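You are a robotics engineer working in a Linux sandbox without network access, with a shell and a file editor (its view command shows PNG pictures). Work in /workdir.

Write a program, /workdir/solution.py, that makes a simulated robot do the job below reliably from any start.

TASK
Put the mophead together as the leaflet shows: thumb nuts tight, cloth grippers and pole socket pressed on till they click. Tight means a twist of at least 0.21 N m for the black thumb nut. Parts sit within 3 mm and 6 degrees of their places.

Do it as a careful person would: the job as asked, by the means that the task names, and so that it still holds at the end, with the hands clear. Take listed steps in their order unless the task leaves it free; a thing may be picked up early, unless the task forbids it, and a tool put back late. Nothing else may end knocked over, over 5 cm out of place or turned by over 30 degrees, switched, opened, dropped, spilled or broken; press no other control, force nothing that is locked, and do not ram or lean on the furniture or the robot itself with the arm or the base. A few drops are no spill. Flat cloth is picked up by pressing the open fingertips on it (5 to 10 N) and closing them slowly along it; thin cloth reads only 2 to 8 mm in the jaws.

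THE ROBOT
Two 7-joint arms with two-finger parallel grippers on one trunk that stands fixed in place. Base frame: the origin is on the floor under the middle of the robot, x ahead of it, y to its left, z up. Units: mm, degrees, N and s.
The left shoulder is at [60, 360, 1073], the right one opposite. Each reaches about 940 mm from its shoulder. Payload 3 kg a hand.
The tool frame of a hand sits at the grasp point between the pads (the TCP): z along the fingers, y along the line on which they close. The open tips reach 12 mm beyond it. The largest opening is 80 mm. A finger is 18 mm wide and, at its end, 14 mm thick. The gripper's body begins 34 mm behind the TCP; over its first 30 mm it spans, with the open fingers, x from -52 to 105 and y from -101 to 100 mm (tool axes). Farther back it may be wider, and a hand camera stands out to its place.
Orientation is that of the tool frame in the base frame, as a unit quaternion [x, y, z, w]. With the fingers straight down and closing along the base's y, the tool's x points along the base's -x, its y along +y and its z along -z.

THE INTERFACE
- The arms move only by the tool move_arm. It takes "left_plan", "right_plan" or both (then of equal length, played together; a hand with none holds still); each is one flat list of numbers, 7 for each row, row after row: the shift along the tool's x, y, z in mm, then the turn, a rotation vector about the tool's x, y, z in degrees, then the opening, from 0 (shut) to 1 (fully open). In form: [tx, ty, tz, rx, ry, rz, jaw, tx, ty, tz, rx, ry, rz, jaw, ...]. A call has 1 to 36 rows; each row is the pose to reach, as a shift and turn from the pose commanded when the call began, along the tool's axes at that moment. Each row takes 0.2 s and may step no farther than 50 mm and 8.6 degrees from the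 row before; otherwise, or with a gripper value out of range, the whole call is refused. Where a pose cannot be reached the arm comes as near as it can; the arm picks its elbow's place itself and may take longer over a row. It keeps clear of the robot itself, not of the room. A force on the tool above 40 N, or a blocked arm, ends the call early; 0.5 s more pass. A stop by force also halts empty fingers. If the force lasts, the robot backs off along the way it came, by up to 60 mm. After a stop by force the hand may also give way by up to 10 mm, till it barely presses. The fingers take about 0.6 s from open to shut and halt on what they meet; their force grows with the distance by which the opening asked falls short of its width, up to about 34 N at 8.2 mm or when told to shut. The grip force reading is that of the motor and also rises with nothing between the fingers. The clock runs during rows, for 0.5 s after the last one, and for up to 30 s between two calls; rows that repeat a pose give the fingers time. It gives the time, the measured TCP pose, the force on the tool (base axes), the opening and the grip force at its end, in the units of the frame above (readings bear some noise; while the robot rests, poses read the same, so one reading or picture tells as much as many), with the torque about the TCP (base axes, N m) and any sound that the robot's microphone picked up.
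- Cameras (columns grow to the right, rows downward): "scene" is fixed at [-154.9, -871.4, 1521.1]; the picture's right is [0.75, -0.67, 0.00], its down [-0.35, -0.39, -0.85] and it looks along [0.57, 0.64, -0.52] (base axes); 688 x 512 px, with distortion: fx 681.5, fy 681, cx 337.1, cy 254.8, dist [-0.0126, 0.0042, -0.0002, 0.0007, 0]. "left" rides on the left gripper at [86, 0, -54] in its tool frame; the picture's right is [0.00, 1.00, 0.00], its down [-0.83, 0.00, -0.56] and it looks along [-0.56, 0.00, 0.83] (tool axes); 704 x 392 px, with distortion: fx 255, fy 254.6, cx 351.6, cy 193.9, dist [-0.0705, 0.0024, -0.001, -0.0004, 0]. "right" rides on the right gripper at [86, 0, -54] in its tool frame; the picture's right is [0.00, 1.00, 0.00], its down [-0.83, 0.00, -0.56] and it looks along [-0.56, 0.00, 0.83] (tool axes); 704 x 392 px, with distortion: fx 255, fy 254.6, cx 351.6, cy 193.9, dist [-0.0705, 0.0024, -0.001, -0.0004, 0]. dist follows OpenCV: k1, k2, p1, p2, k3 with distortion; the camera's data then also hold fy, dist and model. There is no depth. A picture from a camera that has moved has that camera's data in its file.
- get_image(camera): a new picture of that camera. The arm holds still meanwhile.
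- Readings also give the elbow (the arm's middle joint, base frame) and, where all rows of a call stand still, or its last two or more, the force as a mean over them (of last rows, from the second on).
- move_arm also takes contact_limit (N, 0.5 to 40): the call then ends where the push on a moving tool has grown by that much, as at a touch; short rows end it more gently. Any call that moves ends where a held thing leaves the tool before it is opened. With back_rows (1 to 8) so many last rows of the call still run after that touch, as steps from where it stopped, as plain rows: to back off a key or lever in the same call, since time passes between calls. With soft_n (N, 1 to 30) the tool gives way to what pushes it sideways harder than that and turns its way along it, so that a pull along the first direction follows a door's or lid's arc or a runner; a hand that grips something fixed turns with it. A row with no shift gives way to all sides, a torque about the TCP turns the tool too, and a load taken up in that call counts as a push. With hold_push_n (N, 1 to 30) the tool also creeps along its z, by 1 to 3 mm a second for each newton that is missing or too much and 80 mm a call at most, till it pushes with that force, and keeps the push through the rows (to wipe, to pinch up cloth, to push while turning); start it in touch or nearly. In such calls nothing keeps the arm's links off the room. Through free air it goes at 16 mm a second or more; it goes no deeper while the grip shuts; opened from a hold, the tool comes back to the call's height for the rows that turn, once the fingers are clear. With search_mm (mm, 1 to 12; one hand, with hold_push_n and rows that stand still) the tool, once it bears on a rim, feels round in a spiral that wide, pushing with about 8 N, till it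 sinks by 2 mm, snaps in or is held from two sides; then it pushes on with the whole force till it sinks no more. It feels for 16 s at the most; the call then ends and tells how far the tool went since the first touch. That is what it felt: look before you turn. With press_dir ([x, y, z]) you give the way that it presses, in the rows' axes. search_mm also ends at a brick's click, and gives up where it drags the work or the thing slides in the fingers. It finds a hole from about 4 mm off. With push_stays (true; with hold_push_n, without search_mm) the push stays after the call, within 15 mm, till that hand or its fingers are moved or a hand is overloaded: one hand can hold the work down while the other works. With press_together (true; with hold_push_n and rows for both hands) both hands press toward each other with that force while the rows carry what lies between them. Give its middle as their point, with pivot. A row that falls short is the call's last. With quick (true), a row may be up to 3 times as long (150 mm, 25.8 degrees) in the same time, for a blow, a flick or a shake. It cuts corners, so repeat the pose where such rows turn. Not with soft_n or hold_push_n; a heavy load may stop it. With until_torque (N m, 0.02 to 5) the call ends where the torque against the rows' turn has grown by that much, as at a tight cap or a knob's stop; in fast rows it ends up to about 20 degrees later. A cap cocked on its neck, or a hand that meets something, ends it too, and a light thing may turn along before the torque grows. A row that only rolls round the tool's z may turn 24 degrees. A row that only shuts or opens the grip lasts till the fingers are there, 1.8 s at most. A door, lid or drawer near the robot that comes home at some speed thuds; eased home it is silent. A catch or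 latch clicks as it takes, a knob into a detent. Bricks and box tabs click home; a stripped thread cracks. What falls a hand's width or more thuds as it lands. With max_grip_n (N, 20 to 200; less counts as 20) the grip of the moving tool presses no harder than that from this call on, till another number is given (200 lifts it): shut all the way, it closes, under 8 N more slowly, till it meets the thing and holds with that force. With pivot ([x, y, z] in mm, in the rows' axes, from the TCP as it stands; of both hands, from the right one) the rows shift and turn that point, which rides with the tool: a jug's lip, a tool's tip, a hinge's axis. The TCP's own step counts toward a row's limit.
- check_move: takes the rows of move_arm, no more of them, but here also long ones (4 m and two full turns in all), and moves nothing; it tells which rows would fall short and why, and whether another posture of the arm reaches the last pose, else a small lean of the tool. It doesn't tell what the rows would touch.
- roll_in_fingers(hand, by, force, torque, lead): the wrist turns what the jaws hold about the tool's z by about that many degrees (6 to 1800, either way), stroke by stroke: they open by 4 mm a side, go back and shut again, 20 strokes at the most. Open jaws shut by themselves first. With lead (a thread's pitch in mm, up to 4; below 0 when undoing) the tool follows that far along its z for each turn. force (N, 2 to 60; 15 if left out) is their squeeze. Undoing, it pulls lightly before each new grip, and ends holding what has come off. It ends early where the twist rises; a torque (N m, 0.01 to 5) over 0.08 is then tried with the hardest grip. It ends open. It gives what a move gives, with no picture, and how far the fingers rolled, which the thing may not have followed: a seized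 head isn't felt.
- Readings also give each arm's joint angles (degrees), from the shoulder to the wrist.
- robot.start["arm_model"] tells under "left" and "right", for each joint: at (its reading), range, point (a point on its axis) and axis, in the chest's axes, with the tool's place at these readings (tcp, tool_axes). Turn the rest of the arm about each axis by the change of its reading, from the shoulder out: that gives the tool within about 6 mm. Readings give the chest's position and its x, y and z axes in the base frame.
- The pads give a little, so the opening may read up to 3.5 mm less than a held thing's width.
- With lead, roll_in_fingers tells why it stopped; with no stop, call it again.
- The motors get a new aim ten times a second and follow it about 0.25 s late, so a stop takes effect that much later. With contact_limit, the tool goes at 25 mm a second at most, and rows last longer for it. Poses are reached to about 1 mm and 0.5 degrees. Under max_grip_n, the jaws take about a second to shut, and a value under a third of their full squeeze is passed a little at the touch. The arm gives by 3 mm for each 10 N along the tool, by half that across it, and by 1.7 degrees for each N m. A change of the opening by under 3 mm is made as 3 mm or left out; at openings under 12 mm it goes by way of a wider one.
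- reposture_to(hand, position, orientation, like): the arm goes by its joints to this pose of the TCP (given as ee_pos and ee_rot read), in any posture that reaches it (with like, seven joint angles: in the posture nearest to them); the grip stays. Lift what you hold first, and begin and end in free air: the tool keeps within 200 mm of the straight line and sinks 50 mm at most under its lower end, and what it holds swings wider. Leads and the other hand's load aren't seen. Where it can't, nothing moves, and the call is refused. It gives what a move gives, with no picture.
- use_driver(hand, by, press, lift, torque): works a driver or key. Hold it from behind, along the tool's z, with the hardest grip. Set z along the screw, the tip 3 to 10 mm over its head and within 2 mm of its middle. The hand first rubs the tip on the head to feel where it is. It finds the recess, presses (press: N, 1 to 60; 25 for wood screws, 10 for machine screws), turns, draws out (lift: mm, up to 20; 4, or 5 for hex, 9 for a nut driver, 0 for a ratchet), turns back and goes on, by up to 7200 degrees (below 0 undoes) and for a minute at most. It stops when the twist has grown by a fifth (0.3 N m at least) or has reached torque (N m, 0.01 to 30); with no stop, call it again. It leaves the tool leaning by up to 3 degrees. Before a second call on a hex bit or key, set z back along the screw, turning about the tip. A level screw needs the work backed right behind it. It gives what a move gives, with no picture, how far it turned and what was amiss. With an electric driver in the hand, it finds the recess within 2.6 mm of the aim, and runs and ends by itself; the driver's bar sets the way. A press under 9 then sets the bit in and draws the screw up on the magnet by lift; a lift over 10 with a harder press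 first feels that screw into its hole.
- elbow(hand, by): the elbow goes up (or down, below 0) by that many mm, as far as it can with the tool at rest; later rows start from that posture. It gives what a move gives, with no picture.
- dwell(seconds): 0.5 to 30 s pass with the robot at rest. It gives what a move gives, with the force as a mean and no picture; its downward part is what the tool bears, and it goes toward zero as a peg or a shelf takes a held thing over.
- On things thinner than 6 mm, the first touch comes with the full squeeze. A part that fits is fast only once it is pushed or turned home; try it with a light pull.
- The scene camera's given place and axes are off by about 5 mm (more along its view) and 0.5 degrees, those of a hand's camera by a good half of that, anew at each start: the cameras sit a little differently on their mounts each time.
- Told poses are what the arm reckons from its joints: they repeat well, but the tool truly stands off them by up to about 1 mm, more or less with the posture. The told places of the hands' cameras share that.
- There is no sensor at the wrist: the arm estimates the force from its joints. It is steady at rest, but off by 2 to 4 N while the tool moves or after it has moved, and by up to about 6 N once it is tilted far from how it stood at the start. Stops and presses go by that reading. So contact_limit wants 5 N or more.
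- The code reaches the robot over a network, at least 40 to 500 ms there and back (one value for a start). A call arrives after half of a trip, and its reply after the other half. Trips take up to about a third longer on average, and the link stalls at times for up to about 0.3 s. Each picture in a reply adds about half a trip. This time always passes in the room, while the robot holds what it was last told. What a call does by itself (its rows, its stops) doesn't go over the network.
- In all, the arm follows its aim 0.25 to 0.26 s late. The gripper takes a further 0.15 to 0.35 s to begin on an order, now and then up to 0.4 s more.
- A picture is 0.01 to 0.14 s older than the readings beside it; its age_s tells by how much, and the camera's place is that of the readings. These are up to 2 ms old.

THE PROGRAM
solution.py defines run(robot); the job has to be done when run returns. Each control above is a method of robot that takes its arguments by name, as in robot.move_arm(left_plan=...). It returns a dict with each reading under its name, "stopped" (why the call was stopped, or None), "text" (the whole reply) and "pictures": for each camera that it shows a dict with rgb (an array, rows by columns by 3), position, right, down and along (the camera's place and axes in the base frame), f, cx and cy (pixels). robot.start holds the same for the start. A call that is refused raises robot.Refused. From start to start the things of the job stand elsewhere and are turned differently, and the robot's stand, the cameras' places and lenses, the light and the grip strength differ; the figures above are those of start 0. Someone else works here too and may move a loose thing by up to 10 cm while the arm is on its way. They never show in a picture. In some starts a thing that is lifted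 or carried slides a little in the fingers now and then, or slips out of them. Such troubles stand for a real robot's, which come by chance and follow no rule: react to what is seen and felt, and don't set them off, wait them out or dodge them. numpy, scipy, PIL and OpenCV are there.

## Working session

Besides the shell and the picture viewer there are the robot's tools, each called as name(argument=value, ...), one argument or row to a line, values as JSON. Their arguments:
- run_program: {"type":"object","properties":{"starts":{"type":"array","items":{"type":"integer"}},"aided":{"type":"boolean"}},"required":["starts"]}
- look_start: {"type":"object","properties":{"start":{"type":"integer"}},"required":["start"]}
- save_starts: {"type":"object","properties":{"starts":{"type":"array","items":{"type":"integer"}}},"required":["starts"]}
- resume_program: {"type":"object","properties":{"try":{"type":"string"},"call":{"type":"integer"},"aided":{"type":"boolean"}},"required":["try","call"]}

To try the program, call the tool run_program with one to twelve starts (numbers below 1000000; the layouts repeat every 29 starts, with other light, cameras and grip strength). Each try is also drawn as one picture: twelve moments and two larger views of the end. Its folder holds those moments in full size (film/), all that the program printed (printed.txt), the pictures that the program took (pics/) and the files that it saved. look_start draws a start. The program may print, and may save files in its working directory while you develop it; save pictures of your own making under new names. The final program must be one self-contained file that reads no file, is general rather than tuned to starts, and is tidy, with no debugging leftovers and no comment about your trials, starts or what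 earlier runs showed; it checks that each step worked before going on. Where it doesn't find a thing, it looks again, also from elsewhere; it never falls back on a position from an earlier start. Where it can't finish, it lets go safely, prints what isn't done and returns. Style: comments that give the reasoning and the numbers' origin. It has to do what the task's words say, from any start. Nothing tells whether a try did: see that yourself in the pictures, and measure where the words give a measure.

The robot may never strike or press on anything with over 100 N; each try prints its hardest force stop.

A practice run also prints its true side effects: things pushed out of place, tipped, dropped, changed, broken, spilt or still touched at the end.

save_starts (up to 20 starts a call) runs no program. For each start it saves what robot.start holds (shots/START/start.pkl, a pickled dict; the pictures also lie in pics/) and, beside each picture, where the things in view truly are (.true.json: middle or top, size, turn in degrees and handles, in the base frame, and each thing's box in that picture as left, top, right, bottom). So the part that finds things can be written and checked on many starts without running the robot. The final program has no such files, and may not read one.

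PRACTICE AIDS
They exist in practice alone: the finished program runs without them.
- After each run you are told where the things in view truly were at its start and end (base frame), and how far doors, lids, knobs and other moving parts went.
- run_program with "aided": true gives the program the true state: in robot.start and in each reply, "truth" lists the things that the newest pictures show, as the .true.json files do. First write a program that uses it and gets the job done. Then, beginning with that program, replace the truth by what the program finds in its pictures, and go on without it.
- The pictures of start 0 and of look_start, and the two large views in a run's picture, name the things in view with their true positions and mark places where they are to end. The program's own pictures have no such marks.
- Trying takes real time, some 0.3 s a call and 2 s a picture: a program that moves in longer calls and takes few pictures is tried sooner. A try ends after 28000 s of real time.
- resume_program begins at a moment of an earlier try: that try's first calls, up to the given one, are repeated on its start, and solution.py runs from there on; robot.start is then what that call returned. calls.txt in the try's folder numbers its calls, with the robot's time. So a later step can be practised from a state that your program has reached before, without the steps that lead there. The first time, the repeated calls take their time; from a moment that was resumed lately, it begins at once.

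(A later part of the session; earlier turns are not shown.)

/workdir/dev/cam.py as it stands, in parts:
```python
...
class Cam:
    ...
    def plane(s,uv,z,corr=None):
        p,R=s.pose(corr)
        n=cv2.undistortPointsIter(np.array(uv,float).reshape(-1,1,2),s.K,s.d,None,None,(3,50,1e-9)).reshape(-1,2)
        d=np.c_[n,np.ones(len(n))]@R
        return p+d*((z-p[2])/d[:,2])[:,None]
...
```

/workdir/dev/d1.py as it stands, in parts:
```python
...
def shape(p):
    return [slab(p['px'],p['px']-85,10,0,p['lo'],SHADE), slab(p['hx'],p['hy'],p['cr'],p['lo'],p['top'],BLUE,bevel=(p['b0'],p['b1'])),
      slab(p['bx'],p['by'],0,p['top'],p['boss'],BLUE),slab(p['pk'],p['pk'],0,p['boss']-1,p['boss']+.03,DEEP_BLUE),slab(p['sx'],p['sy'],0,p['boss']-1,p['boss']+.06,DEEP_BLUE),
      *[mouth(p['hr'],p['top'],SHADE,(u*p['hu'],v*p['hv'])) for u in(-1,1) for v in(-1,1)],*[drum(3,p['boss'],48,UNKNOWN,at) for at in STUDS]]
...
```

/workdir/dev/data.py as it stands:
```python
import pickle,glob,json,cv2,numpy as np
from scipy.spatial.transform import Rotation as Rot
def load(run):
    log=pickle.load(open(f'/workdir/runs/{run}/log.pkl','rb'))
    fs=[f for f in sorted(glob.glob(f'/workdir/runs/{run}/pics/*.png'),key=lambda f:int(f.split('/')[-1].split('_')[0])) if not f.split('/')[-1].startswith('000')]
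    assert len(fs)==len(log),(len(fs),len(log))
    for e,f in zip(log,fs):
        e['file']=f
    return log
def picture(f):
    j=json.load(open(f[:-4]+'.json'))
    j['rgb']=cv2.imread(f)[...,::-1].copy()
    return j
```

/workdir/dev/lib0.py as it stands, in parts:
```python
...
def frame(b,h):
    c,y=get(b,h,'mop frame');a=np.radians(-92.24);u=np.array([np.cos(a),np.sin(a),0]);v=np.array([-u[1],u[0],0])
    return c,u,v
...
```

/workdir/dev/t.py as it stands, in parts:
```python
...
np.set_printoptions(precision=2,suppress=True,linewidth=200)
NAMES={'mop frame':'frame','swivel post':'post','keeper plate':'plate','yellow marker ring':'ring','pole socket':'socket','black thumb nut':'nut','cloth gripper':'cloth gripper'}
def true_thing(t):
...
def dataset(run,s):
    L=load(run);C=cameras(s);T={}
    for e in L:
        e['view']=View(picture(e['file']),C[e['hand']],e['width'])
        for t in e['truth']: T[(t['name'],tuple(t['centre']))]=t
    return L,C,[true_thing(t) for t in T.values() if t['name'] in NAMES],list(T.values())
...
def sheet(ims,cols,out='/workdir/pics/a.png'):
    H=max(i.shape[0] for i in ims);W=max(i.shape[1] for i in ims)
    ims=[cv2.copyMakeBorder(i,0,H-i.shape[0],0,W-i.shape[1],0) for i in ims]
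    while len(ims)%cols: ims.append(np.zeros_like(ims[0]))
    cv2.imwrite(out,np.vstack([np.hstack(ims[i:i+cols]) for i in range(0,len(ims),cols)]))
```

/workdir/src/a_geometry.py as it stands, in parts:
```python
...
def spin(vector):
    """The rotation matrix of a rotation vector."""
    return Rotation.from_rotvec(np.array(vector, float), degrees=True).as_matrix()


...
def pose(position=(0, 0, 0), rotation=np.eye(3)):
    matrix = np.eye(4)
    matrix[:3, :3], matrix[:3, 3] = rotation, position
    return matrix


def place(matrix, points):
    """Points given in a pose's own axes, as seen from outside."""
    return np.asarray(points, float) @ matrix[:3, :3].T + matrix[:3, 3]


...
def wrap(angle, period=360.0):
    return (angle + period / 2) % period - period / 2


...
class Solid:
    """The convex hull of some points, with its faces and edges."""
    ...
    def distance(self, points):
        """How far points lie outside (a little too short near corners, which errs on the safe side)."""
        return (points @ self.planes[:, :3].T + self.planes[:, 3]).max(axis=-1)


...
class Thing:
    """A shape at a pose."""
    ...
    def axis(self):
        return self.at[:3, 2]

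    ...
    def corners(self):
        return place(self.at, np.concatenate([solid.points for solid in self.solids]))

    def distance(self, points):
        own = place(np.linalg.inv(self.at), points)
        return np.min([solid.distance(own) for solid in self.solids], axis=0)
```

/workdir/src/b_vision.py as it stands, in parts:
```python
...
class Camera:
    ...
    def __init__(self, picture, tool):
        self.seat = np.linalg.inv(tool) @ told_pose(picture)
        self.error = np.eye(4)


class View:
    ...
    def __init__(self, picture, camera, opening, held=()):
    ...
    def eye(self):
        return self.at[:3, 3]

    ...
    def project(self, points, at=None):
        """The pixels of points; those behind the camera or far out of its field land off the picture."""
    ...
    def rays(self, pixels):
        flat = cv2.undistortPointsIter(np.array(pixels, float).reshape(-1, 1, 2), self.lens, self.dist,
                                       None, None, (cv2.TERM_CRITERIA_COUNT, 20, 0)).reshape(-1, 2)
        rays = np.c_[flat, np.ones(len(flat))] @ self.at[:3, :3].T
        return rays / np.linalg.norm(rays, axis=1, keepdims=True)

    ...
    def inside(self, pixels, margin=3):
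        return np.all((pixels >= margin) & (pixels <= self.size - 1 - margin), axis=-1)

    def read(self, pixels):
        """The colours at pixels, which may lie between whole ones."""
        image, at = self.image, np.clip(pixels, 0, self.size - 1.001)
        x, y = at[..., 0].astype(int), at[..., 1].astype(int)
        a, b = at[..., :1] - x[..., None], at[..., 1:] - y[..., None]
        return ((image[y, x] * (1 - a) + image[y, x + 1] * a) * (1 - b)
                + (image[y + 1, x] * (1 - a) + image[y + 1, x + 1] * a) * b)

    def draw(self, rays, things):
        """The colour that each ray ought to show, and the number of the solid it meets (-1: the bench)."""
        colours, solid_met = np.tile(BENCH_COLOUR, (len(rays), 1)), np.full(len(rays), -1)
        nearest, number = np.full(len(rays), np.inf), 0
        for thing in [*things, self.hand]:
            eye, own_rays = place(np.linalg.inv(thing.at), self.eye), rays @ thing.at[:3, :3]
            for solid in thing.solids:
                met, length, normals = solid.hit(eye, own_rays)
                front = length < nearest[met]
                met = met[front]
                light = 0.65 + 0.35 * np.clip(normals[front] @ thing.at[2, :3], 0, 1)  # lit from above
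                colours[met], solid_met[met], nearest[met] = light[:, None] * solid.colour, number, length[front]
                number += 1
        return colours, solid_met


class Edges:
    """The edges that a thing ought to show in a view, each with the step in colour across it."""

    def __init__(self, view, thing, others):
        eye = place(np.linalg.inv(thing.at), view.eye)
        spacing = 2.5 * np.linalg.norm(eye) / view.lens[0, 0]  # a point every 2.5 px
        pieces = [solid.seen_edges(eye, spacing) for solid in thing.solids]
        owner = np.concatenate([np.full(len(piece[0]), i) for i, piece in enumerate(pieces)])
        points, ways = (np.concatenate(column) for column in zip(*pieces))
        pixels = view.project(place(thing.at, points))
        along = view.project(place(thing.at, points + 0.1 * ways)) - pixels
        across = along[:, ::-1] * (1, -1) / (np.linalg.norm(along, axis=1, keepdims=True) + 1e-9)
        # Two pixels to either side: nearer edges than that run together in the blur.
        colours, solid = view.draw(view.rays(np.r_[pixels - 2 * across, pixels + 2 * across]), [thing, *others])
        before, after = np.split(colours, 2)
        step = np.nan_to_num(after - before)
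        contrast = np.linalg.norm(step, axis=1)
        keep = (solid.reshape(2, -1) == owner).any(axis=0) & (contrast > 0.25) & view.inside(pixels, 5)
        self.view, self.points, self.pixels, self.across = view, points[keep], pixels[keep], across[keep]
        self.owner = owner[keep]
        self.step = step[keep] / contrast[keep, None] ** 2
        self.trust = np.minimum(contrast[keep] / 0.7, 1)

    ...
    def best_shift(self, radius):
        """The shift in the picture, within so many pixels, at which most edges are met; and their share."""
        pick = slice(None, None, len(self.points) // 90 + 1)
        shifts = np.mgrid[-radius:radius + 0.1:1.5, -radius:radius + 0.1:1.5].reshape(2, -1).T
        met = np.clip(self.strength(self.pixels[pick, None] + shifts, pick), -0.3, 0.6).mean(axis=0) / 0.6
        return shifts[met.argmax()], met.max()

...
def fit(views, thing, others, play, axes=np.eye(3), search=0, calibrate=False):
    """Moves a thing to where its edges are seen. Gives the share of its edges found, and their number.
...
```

View /workdir/pics/a.png

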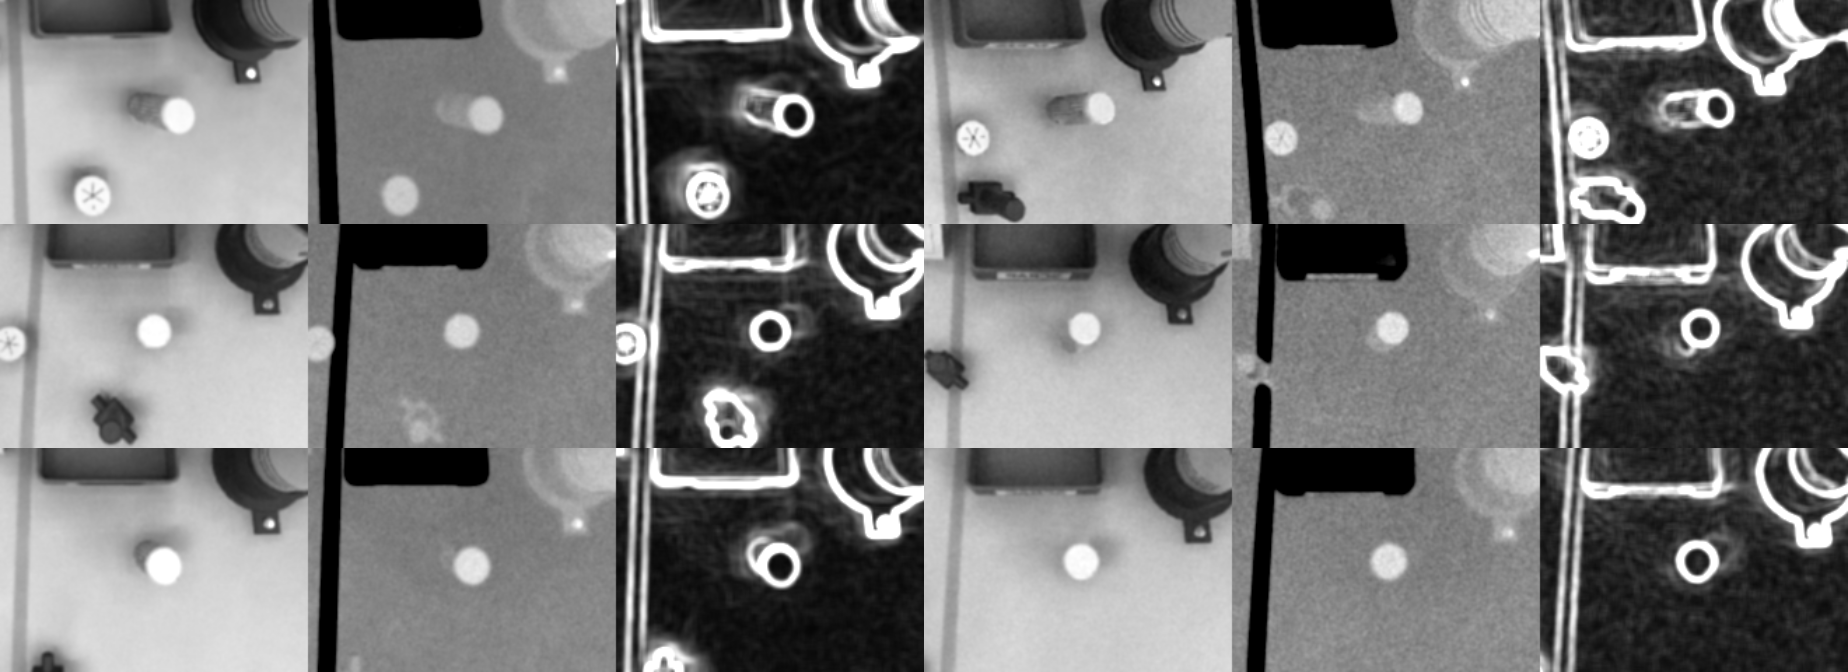

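```bash
cd /workdir; cat > src/c_find.py <<'EOF'


# ---------------------------------------------------------------------------
# Finding: the parts, the leaflet and whatever else stands about
# ---------------------------------------------------------------------------

UPRIGHT, LYING = np.eye(3), spin((0, 90, 0))
# How each kind lies on the bench: its turn, the height of its origin, and the yaws to try.
RESTS = {
    "frame": [(UPRIGHT, 0, range(0, 180, 5))],
    "cloth gripper": [(UPRIGHT, 8, [0])],
    "post": [(UPRIGHT, 28, range(0, 180, 15))],
    "plate": [(UPRIGHT, 16, range(0, 180, 6))],  # on its wooden rest, which is 12 mm high
    "nut": [(UPRIGHT, 6, [0])],
    "ring": [(UPRIGHT, 6, [0])],
    "socket": [(LYING, 14, range(0, 180, 12))],
}
MAIN_COLOUR = {"frame": BLUE, "cloth gripper": WHITE, "post": BLACK, "plate": WHITE, "nut": BLACK,
               "ring": YELLOW, "socket": BLUE}
WORKSPACE = ((200, 880), (-460, 560))  # x and y of the bench that the two hands can reach


def likeness(colours, colour):
    """1 where colours are this colour in some light, falling to 0 at 0.3 from it."""
    colour = np.array(colour)
    light = np.clip(colours @ colour / (colour @ colour), 0.6, 1.25)
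    return np.clip(1 - np.linalg.norm(colours - light[..., None] * colour, axis=-1) / 0.3, 0, 1)


def hidden(view, things):
    """A mask of the picture: what the hand and these things cover, with a rim of about 4 px."""
    grid = np.mgrid[0:view.size[1]:3, 0:view.size[0]:3][::-1]
    met = view.draw(view.rays(grid.reshape(2, -1).T + 1), things)[1].reshape(grid.shape[1:]) >= 0
    met = cv2.dilate(met.astype(np.uint8), np.ones((3, 3), np.uint8))
    return met.repeat(3, axis=0).repeat(3, axis=1)[:view.size[1], :view.size[0]] > 0


def look_up(view, image, points, outside=0):
    """An image's values where points appear in the view."""
    pixels = view.project(points)
    x, y = np.moveaxis(np.clip(pixels.round().astype(int), 0, view.size - 1), -1, 0)
    return np.where(view.inside(pixels), image[y, x], outside)


def level_grid(area, step, height):
    x, y = np.meshgrid(np.arange(*area[0], step), np.arange(*area[1], step), indexing="ij")
    return np.dstack([x, y, np.full(x.shape, float(height))])


def blobs(view, kind, rest, mask, area):
    """Poses at which a patch of the kind's colour and outline stands out from what is around it."""
    turned, height, yaws = rest
    grid = level_grid(area, 2, BENCH + height + 10 * (kind == "frame"))
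    seen = look_up(view, likeness(view.image, MAIN_COLOUR[kind]) * ~mask, grid).astype(np.float32)
    responses = []
    for yaw in yaws:
        outline = Thing(kind, pose(rotation=spin(UP * yaw) @ turned)).corners()[:, 1::-1] / 2
        half = int(np.abs(outline).max()) + 5
        inner = cv2.fillConvexPoly(np.zeros((2 * half + 1,) * 2, np.float32),
                                   cv2.convexHull((outline + half).round().astype(np.int32)), 1)
        rim = cv2.dilate(inner, np.ones((7, 7), np.uint8)) - inner
        responses.append(cv2.filter2D(seen, -1, inner / inner.sum() - rim / rim.sum()))
    best, which = np.max(responses, axis=0), np.argmax(responses, axis=0)
    found = []
    while best.max() > 0.2 and len(found) < 8:
        cell = np.unravel_index(best.argmax(), best.shape)
        found.append(pose((*grid[cell][:2], BENCH + height), spin(UP * yaws[which[cell]]) @ turned))
        best[np.linalg.norm(grid - grid[cell], axis=2) < 1.5 * half + 8] = 0
    return found


def colour_share(view, thing, others):
    """The share of a thing's picture that has its main colour."""
    pixels = view.project(thing.corners())
    low, high = pixels.min(axis=0), pixels.max(axis=0)
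    pixels = low + np.mgrid[0:1:24j, 0:1:24j].reshape(2, -1).T * (high - low)
    pixels = pixels[view.inside(pixels)]
    if not len(pixels):
        return 0.0
    main = [i for i, solid in enumerate(thing.solids) if tuple(solid.colour) == MAIN_COLOUR[thing.kind]]
    own = np.isin(view.draw(view.rays(pixels), [thing, *others])[1], main)
    return float(np.mean(likeness(view.read(pixels[own]), MAIN_COLOUR[thing.kind]) > 0.3)) if own.any() else 0.0


def star_depth(view, thing):
    """How much darker the middle of a cloth gripper's top is than its rim, where the star's rays end."""
    circle = np.array([(np.cos(a), np.sin(a), 0) for a in np.radians(np.arange(0, 360, 15))])
    middle, rim = (view.read(view.project(place(thing.at, circle * r + UP * 8)))[:, 0] for r in (1, 9))
    return 1 - middle.mean() / np.percentile(rim, 75)


def level_play(thing, shift, yaw):
    """The play of a thing that rests on something level; a round one that stands has no yaw to find."""
    has_yaw = thing.kind in ("frame", "post", "plate") or abs(thing.axis[2]) < 0.9
    return [shift, shift, 0, 0, 0, yaw * has_yaw]


def find(view, kind, others, area=WORKSPACE, mask=None):
    """The things of a kind that a view shows within an area, the surest first, each with its score."""
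    mask = hidden(view, others) if mask is None else mask
    found = []
    for rest in RESTS[kind]:
        for at in blobs(view, kind, rest, mask, area):
            scale = view.lens[0, 0] / np.linalg.norm(at[:3, 3] - view.eye)  # px to the mm
            # A standing post leans away in the picture, which hides its yaw from the blob search.
            tall = kind == "post"
            guesses = [Thing(kind, pose(at[:3, 3], spin(UP * yaw) @ rest[0])) for yaw in rest[2]] if tall \
                else [Thing(kind, at)]
            search = (22 if tall else 6) * scale
            edges = [Edges(view, guess, others) for guess in guesses]
            thing = guesses[np.argmax([e.best_shift(search)[1] if len(e.points) > 15 else -1 for e in edges])]
            share, count = fit([view], thing, others, level_play(thing, 15, 10), search=search)
            whole = len(Edges(view, thing, [], bare=True).points)
            score = share * min(colour_share(view, thing, others) / 0.7, 1) * min(count / (0.7 * whole + 1), 1)
            if kind == "cloth gripper" and star_depth(view, thing) < 0.08:
                score = 0
            found.append((score, thing))
    return sorted(found, key=lambda item: -item[0])


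LEAFLET_LEAN = 36.0  # from upright, measured in pictures


def leaflet_at(foot, yaw):
    """The leaflet as a wedge with no ends, whose sloping face rises from a point of its foot."""
    back = 265 * np.tan(np.radians(LEAFLET_LEAN))
    wedge = [(x, y, z) for y in (-330, 330) for x, z in ((0, 0), (back, 265), (back + 20, 0))]
    return Thing("leaflet", pose(foot, spin(UP * yaw)), [Solid(wedge, (1.0, 0.14))])


def find_leaflet(views, frame, things):
    """The leaflet stands behind the frame. Its print lines up in all views only on its true plane."""
    prints = []
    for view in views:
        light = view.image[..., 0]
        detail = cv2.GaussianBlur(light, (0, 0), 1.5) - cv2.GaussianBlur(light, (0, 0), 6)
        prints.append(np.where(hidden(view, things), np.nan, detail))
    face = level_grid(((10, 120), (-170, 170)), 5, 0).reshape(-1, 3) @ spin((0, LEAFLET_LEAN - 90, 0)).T

    def agreement(x, yaw):
        points = place(pose((x, frame.middle[1], BENCH), spin(UP * yaw)), face)
        seen = np.array([look_up(view, image, points, np.nan) for view, image in zip(views, prints)])
        count, seen = np.isfinite(seen).sum(axis=0), np.nan_to_num(seen)
        power = np.sum(seen ** 2, axis=0)
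        return np.sum(seen.sum(axis=0) ** 2 - power) / (np.sum(power * np.maximum(count - 1, 0)) + 1)

    x, yaw = max(itertools.product(frame.middle[0] + np.arange(60, 330, 4), range(-9, 10, 3)),
                 key=lambda guess: agreement(*guess))
    x, yaw = max(itertools.product(x + np.arange(-4, 5), yaw + np.arange(-3, 4)),
                 key=lambda guess: agreement(*guess))
    return leaflet_at((x, frame.middle[1], BENCH), yaw), agreement(x, yaw)


def bare_bench(view):
    """A mask of the picture: the bench itself, which is smooth, bright and of no hue, and the tape on it."""
    light, hue = np.moveaxis(cv2.GaussianBlur(view.image, (0, 0), 1.0), -1, 0)
    slope = cv2.blur(np.hypot(*np.gradient(light)), (5, 5))
    bare = (light > 0.6) & (np.abs(hue) < 0.11) & (slope < 0.014)
    tape = (light > 0.55) & (likeness(view.image, YELLOW) > 0.5)
    tape = cv2.dilate(tape.astype(np.uint8), np.ones((13, 13), np.uint8)) > 0
    return cv2.erode((bare | tape).astype(np.uint8), np.ones((3, 3), np.uint8)) > 0


def find_clutter(views, things, leaflet):
    """Points that other things on the bench may fill: no view sees past them to bare bench or a part.

    Gives these points, and the corners of the bench as far as it was seen.
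    """
    clear = [(bare_bench(view) | cv2.dilate(hidden(view, things).astype(np.uint8), np.ones((9, 9), np.uint8)) > 0)
             & ~hidden(view, []) for view in views]
    ground = level_grid(WORKSPACE, 5, BENCH)
    bare = np.any([look_up(view, bare_bench(view) & ~hidden(view, []), ground, False) for view in views], axis=0)
    bare &= leaflet.distance(ground + UP) > 0
    count, patch = cv2.connectedComponents(bare.astype(np.uint8))
    bench = cv2.convexHull(ground[patch == 1 + np.bincount(patch.ravel())[1:].argmax()][:, :2].astype(np.float32))
    filled = np.array([cv2.pointPolygonTest(bench, tuple(spot), True) > 8 for spot in ground[..., :2].reshape(-1, 2)])
    filled = filled.reshape(bare.shape) & (leaflet.distance(ground + UP) > 12)
    points = []
    for height in (4, 18, 32, 46, 60, 80, 105, 130):
        layer = ground + UP * height
        filled &= ~np.any([look_up(view, mask, layer, False) for view, mask in zip(views, clear)], axis=0)
        filled = cv2.morphologyEx(filled.astype(np.uint8), cv2.MORPH_OPEN, np.ones((3, 3), np.uint8)) > 0
        points.append(layer[filled] + UP * 8)  # up to the next layer, about
    return np.concatenate(points), bench
EOF
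python3 - <<'EOF'
s=open('/workdir/src/b_vision.py').read()
s=s.replace("def draw(self, rays, things):","def draw(self, rays, things, bare=False):").replace("for thing in [*things, self.hand]:","for thing in things if bare else [*things, self.hand]:")
s=s.replace("def __init__(self, view, thing, others):","def __init__(self, view, thing, others, bare=False):").replace("pixels + 2 * across]), [thing, *others])","pixels + 2 * across]), [thing, *others], bare)")
s=s.replace("& (contrast > 0.25) & view.inside(pixels, 5)","& (contrast > 0.25) & (view.inside(pixels, 5) | bare)")
open('/workdir/src/b_vision.py','w').write(s)
EOF
cat > dev/t4.py <<'EOF'
exec(open('/workdir/dev/t.py').read())
ims=[]
for s in map(int,sys.argv[1:]):
    L,C,TT,raw=dataset(f'016_start{s}',s)
    S=[e['view'] for e in L if e['tag']=='survey'];t0=time.time()
    fr=[x for v in S for x in find(v,'frame',[])];fr.sort(key=lambda x:-x[0]);F=fr[0][1]
    Ft=[t for t in TT if t.kind=='frame'][0]
    print(s,'frame',[(round(a,2),round(gap(t.middle,Ft.middle))) for a,t in fr],round(time.time()-t0,1))
    V=[]
    for h in HANDS:
        W=[e['view'] for e in L if e['tag']=='calib' and e['hand']==h];V+=W
        fit(W,F,[],[10,10,0,0,0,5],search=20,calibrate=True)
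    t0=time.time();leaf,a=find_leaflet(S+V,F,[F])
    lt=[t for t in raw if 'mophead' in t['name']][0]
    print('  leaflet',round(a,2),place(np.linalg.inv(leaf.at),lt['centre']),leaf.yaw,lt['yaw']+90,round(time.time()-t0,1))
    t0=time.time();M=[hidden(v,[F,leaf]) for v in S]
    for k in RESTS:
        if k=='frame': continue
        R=[x for v,m in zip(S,M) for x in find(v,k,[F,leaf],mask=m)]
        tr=[t for t in TT if t.kind==k]
        print('  ',k,[[round(a,2) for a,x in R if gap(x.middle,t.middle)<4 and (k not in('post','plate') or abs(wrap(x.yaw-t.yaw,180))<6)] for t in tr],'false',[(round(a,2),x.middle[:2].round().tolist()) for a,x in R if a>.35 and min(gap(x.middle,t.middle) for t in tr)>=4])
    t1=time.time();P,bench=find_clutter(S+V,TT,leaf);print('  ',round(t1-t0,1),round(time.time()-t1,1),len(P))
    im=np.full((340,510,3),255,np.uint8)
    def px(p): return (int((560-p[1])/2),int((880-p[0])/2))
    cv2.polylines(im,[np.array([px(p) for p in bench[:,0]])],True,(0,160,0))
    for p in P: cv2.circle(im,px(p),1,cv2.applyColorMap(np.uint8([[(p[2]-740)*1.8]]),cv2.COLORMAP_JET)[0,0].tolist(),-1)
    for t in raw:
        cv2.circle(im,px(t['centre']),7,(0,0,0) if t['name'] in NAMES else (255,0,255))
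    ims.append(im)
sheet(ims,3,f'/workdir/pics/c{sys.argv[1]}.png')
EOF
export OMP_NUM_THREADS=1; (timeout 570 python3 dev/t4.py 1 2 3 4 5 6 > /tmp/o1 2>&1 &  timeout 570 python3 dev/t4.py 7 8 9 10 11 12 > /tmp/o2 2>&1; wait); cat /tmp/o1 /tmp/o2; python3 -c "
import cv2,numpy as np
cv2.imwrite('pics/a.png',np.vstack([cv2.imread('pics/c1.png'),cv2.imread('pics/c7.png')]))"
```

```text
1 frame [(0.95, 2), (0.93, 1), (0.93, 2), (0.93, 2), (0.17, 117), (0.16, 119), (0.15, 116), (0.1, 117), (0.1, 128), (0.01, 122)] 1.6
  leaflet 0.61 [106.2    0.11 133.  ] 2.0 1.0 1.4
   cloth gripper [[0.93, 0.0, 1.0], [0.97, 1.0, 1.0, 0.95], [0.92, 0.86], [0.9, 0.91]] false []
   post [[1.0, 1.0]] false [(0.41, [574.0, 485.0]), (0.62, [383.0, 266.0]), (0.5, [732.0, -460.0])]
   plate [[0.99, 1.0]] false []
   nut [[1.0, 1.0], [1.0, 0.98]] false [(0.37, [384.0, 274.0]), (0.44, [383.0, 275.0]), (0.36, [677.0, 493.0]), (0.36, [658.0, 535.0]), (0.44, [736.0, -454.0])]
   ring [[1.0, 0.98]] false [(0.84, [447.0, -141.0])]
   socket [[0.91, 0.96]] false []
   6.0 1.3 329
2 frame [(0.95, 5), (0.94, 5), (0.91, 2), (0.8, 4), (0.23, 131), (0.21, 123), (0.17, 100), (0.14, 114), (0.07, 127), (0.07, 123)] 1.5
  leaflet 0.76 [106.05 -36.04 133.  ] -1.0 -1.0 1.4
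   cloth gripper [[1.0, 0.95], [1.0, 0.95], [0.79, 0.87], [1.0, 0.9, 0.96, 0.89]] false [(0.39, [225.0, -156.0])]
   post [[0.93]] false [(0.47, [763.0, -456.0])]
   plate [[1.0, 1.0]] false []
   nut [[1.0, 0.95], [1.0, 1.0]] false [(0.4, [193.0, -307.0]), (0.4, [614.0, -166.0]), (0.4, [322.0, -164.0]), (0.37, [190.0, -436.0]), (0.52, [528.0, 352.0]), (0.39, [518.0, 378.0]), (0.35, [728.0, 543.0])]
   ring [[0.95, 0.89]] false []
   socket [[0.9, 0.77]] false []
   5.7 1.1 286
3 frame [(0.97, 6), (0.97, 4), (0.56, 3), (0.22, 105), (0.18, 118), (0.18, 3), (0.17, 115), (0.14, 122), (0.06, 130)] 1.4
  leaflet 0.79 [106.06   4.48 133.  ] 1.0 0.0 1.3
   cloth gripper [[0.86, 0.93], [0.93, 0.95, 1.0, 1.0], [0.92, 0.85], [0.95, 0.95, 0.95, 0.91]] false []
   post [[0.98, 1.0, 1.0]] false [(0.39, [452.0, -199.0])]
   plate [[1.0, 0.97, 0.84, 0.91]] false []
   nut [[1.0, 1.0, 1.0, 1.0], [1.0, 0.96]] false [(0.37, [189.0, -436.0]), (1.0, [450.0, -205.0]), (0.52, [684.0, 178.0]), (0.41, [826.0, 557.0]), (0.4, [777.0, 446.0]), (0.54, [683.0, 174.0]), (0.45, [773.0, -469.0])]
   ring [[0.87, 0.92, 0.75, 0.88]] false []
   socket [[0.94, 0.97]] false []
   5.6 1.2 1374
4 frame [(0.98, 1), (0.71, 0), (0.69, 3), (0.67, 6), (0.17, 126), (0.12, 118), (0.09, 121), (0.05, 132), (0.02, 127)] 1.5
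  leaflet 0.81 [105.94  -4.8  133.  ] 0.0 0.0 1.4
   cloth gripper [[0.92], [0.39, 1.0, 1.0], [0.92, 1.0, 1.0, 0.95], [0.9, 0.94]] false []
   post [[1.0, 0.97, 0.97]] false [(0.4, [759.0, -468.0])]
   plate [[0.99, 0.99]] false []
   nut [[1.0, 0.96, 0.85], [1.0, 1.0]] false [(0.37, [329.0, 241.0]), (0.58, [331.0, 240.0]), (0.43, [328.0, 265.0]), (0.4, [277.0, -181.0]), (0.37, [815.0, 560.0]), (0.36, [726.0, 492.0]), (0.44, [758.0, -457.0])]
   ring [[1.0, 0.97]] false []
   socket [[0.86, 0.84, 0.81, 1.0]] false [(0.52, [570.0, -137.0]), (0.5, [571.0, -137.0])]
   5.6 1.2 498
5 frame [(0.98, 1), (0.95, 2), (0.92, 1), (0.63, 2), (0.19, 127), (0.19, 110), (0.17, 110), (0.16, 118), (0.16, 119), (0.07, 123)] 1.5
  leaflet 0.8 [106.69 -50.32 133.  ] 1.0 0.0 1.3
   cloth gripper [[0.91, 0.99, 0.96, 0.92], [1.0, 0.91], [1.0, 0.97], [0.95, 0.98]] false []
   post [[0.9, 1.0, 1.0, 0.98, 0.98, 0.98]] false [(0.44, [715.0, 332.0]), (0.38, [643.0, 351.0]), (0.36, [702.0, 425.0])]
   plate [[0.99, 1.0]] false [(0.38, [462.0, -107.0])]
   nut [[1.0, 1.0], [1.0, 1.0]] false [(0.57, [527.0, 210.0]), (0.45, [546.0, 202.0]), (0.55, [530.0, 209.0]), (0.4, [630.0, 360.0]), (0.48, [726.0, 413.0]), (0.41, [529.0, 206.0]), (0.41, [654.0, 366.0]), (0.37, [736.0, 390.0]), (0.36, [630.0, 351.0]), (0.48, [529.0, 208.0]), (0.37, [520.0, 228.0])]
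   ring [[0.73, 0.87]] false []
   socket [[0.87]] false []
   6.1 1.3 2227
6 frame [(0.67, 3), (0.54, 2), (0.15, 121), (0.13, 104), (0.1, 127), (0.08, 119), (0.02, 44)] 1.5
  leaflet 0.81 [106.64  42.66 133.  ] 2.0 2.0 1.4
   cloth gripper [[0.95, 0.97, 0.92, 0.87], [1.0, 1.0, 0.95, 0.87], [0.95, 0.98], [0.68, 0.95, 0.97, 0.93]] false []
   post [[0.95, 0.98, 0.98]] false [(0.41, [690.0, 398.0])]
   plate [[0.99, 0.99, 0.72, 0.36]] false []
   nut [[1.0, 1.0], [1.0, 1.0, 0.97]] false [(0.37, [554.0, -313.0]), (0.37, [513.0, -312.0]), (0.36, [193.0, -200.0]), (0.58, [621.0, 175.0]), (0.43, [680.0, 403.0]), (0.55, [625.0, 172.0])]
   ring [[0.79, 0.46, 0.41]] false []
   socket [[0.87, 0.93, 0.9, 0.97]] false [(0.41, [495.0, -221.0])]
   6.6 1.3 2786
7 frame [(1.0, 1), (0.98, 1), (0.2, 117), (0.19, 113), (0.17, 114), (0.16, 111)] 1.4
  leaflet 0.88 [106.06   2.66 133.  ] 2.0 2.0 1.4
   cloth gripper [[0.96, 0.91], [0.89, 1.0], [0.92, 1.0, 0.92, 0.0], [0.9, 0.97]] false []
   post [[0.94, 1.0, 1.0, 0.97, 0.98, 0.98]] false [(0.43, [214.0, -474.0]), (0.44, [787.0, -479.0])]
   plate [[0.97, 0.97, 0.99, 0.85]] false []
   nut [[1.0, 1.0], [1.0, 1.0, 1.0, 0.95]] false [(0.54, [496.0, 120.0]), (0.5, [494.0, 116.0]), (0.4, [513.0, 164.0]), (0.37, [190.0, -436.0]), (0.36, [498.0, 133.0]), (0.36, [729.0, 453.0]), (0.53, [493.0, 114.0]), (0.46, [787.0, -469.0])]
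   ring [[0.96, 1.0, 0.91]] false []
   socket [[0.84, 0.94]] false []
   6.5 1.3 1766
8 frame [(0.89, 6), (0.72, 3), (0.68, 6), (0.21, 123), (0.21, 115), (0.15, 132), (0.13, 73), (0.09, 124), (0.08, 120)] 1.4
  leaflet 0.77 [107.2   -0.03 133.  ] 4.0 4.0 1.3
   cloth gripper [[0.97, 0.86, 1.0, 0.96], [0.94, 0.93], [1.0, 1.0], [1.0, 1.0]] false []
   post [[1.0, 0.98, 0.93, 0.98, 0.98]] false [(0.39, [713.0, 380.0]), (0.36, [703.0, 501.0])]
   plate [[0.99, 0.99]] false []
   nut [[1.0, 0.94], [0.81]] false [(0.36, [540.0, 245.0]), (0.45, [538.0, 251.0]), (0.37, [566.0, 308.0]), (0.53, [543.0, 241.0]), (0.5, [728.0, 490.0]), (0.44, [882.0, 532.0]), (0.44, [729.0, 394.0]), (0.4, [773.0, 523.0]), (0.59, [544.0, 240.0]), (0.48, [701.0, 376.0]), (0.4, [729.0, 400.0]), (0.37, [661.0, 371.0])]
   ring [[0.88, 0.62]] false [(0.66, [540.0, -236.0])]
   socket [[0.87, 0.97]] false []
   5.6 1.2 2143
9 frame [(0.99, 3), (0.94, 1), (0.79, 2), (0.75, 4), (0.17, 121), (0.16, 131), (0.14, 110), (0.11, 115)] 1.3
  leaflet 0.72 [105.7  -26.76 133.  ] 2.0 2.0 1.4
   cloth gripper [[0.84, 0.95], [0.91, 0.94], [0.88, 1.0], [1.0, 0.89, 0.95]] false []
   post [[0.94, 0.98, 0.98, 0.93, 0.68]] false []
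   plate [[1.0, 0.98]] false []
   nut [[1.0, 1.0, 1.0, 1.0], [1.0, 1.0]] false [(0.63, [447.0, 206.0]), (0.44, [530.0, -308.0]), (0.45, [562.0, 331.0]), (0.44, [440.0, 208.0]), (0.37, [227.0, -126.0]), (0.53, [648.0, 493.0]), (0.61, [549.0, 310.0]), (0.6, [460.0, 208.0]), (0.51, [426.0, 265.0]), (0.36, [434.0, 241.0])]
   ring [[0.45, 0.91]] false []
   socket [[0.91, 0.93]] false []
   5.7 1.3 4665
10 frame [(0.97, 3), (0.92, 4), (0.87, 3), (0.85, 5), (0.21, 118), (0.17, 108), (0.17, 124), (0.16, 117), (0.15, 117), (0.13, 126)] 1.5
  leaflet 0.8 [106.55  47.61 133.  ] 1.0 0.0 1.5
   cloth gripper [[0.96, 1.0], [0.89, 0.92], [0.92, 0.87, 1.0, 0.91], [0.94, 0.94]] false []
   post [[0.99, 0.96, 0.96, 0.85, 0.96, 0.96]] false [(0.41, [277.0, -177.0]), (0.41, [715.0, 441.0]), (0.38, [761.0, -476.0])]
   plate [[0.98, 0.98]] false []
   nut [[1.0, 1.0, 1.0, 0.87], [1.0, 1.0]] false [(0.4, [511.0, 178.0]), (0.36, [278.0, 100.0]), (0.55, [507.0, 175.0]), (0.52, [278.0, -180.0]), (0.39, [515.0, 184.0]), (0.37, [277.0, -140.0]), (0.36, [523.0, 233.0]), (0.44, [726.0, 451.0]), (0.45, [756.0, -469.0]), (0.4, [495.0, 229.0]), (0.39, [503.0, 173.0])]
   ring [[0.95, 0.98]] false []
   socket [[0.86, 0.95]] false [(0.36, [830.0, 337.0])]
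   6.5 1.4 1839
11 frame [(0.95, 0), (0.94, 0), (0.78, 10), (0.73, 15), (0.3, 138), (0.26, 90), (0.22, 143), (0.19, 114), (0.18, 121), (0.13, 97), (0.03, 112)] 1.6
  leaflet 0.81 [106.74 -14.92 133.  ] -2.0 -3.0 1.5
   cloth gripper [[0.96, 0.86], [0.97, 0.94], [0.97, 0.93], [0.82]] false []
   post [[0.98, 0.98, 0.88, 1.0, 1.0]] false [(0.39, [712.0, 331.0]), (0.38, [699.0, 424.0]), (0.38, [699.0, 424.0]), (0.35, [640.0, 342.0])]
   plate [[1.0, 1.0]] false []
   nut [[0.57, 1.0, 1.0], [1.0, 1.0]] false [(0.44, [509.0, 96.0]), (0.66, [506.0, 86.0]), (0.46, [278.0, -181.0]), (0.37, [189.0, -436.0]), (0.64, [728.0, 419.0]), (0.39, [506.0, 95.0]), (0.36, [629.0, 345.0]), (0.59, [504.0, 82.0]), (0.4, [504.0, 105.0])]
   ring [[0.55, 0.94, 0.79, 0.52]] false []
   socket [[0.91, 0.94]] false [(0.38, [827.0, 243.0])]
   7.3 1.4 3107
12 frame [(0.97, 5), (0.23, 49), (0.17, 113), (0.16, 109), (0.13, 73), (0.09, 150)] 1.3
  leaflet 0.8 [106.65 -67.48 133.  ] -1.0 -1.0 1.3
   cloth gripper [[0.89, 0.93], [1.0, 1.0], [0.87, 1.0, 0.95], [0.9, 0.91, 0.95, 1.0]] false [(0.37, [225.0, -153.0])]
   post [[0.99, 1.0, 0.95, 0.96, 0.92]] false [(0.35, [764.0, 436.0])]
   plate [[1.0, 0.98, 0.95]] false []
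   nut [[1.0, 1.0, 0.93, 0.83], [1.0, 1.0]] false [(0.47, [557.0, 276.0]), (0.37, [578.0, 286.0]), (0.51, [559.0, 269.0]), (0.41, [555.0, 276.0]), (0.53, [554.0, 277.0]), (0.4, [776.0, 444.0]), (0.38, [866.0, 503.0]), (0.57, [559.0, 269.0]), (0.47, [549.0, 307.0]), (0.4, [772.0, -468.0])]
   ring [[0.85]] false []
   socket [[0.85, 0.99, 0.95, 1.0]] false []
   5.8 1.2 1841
```

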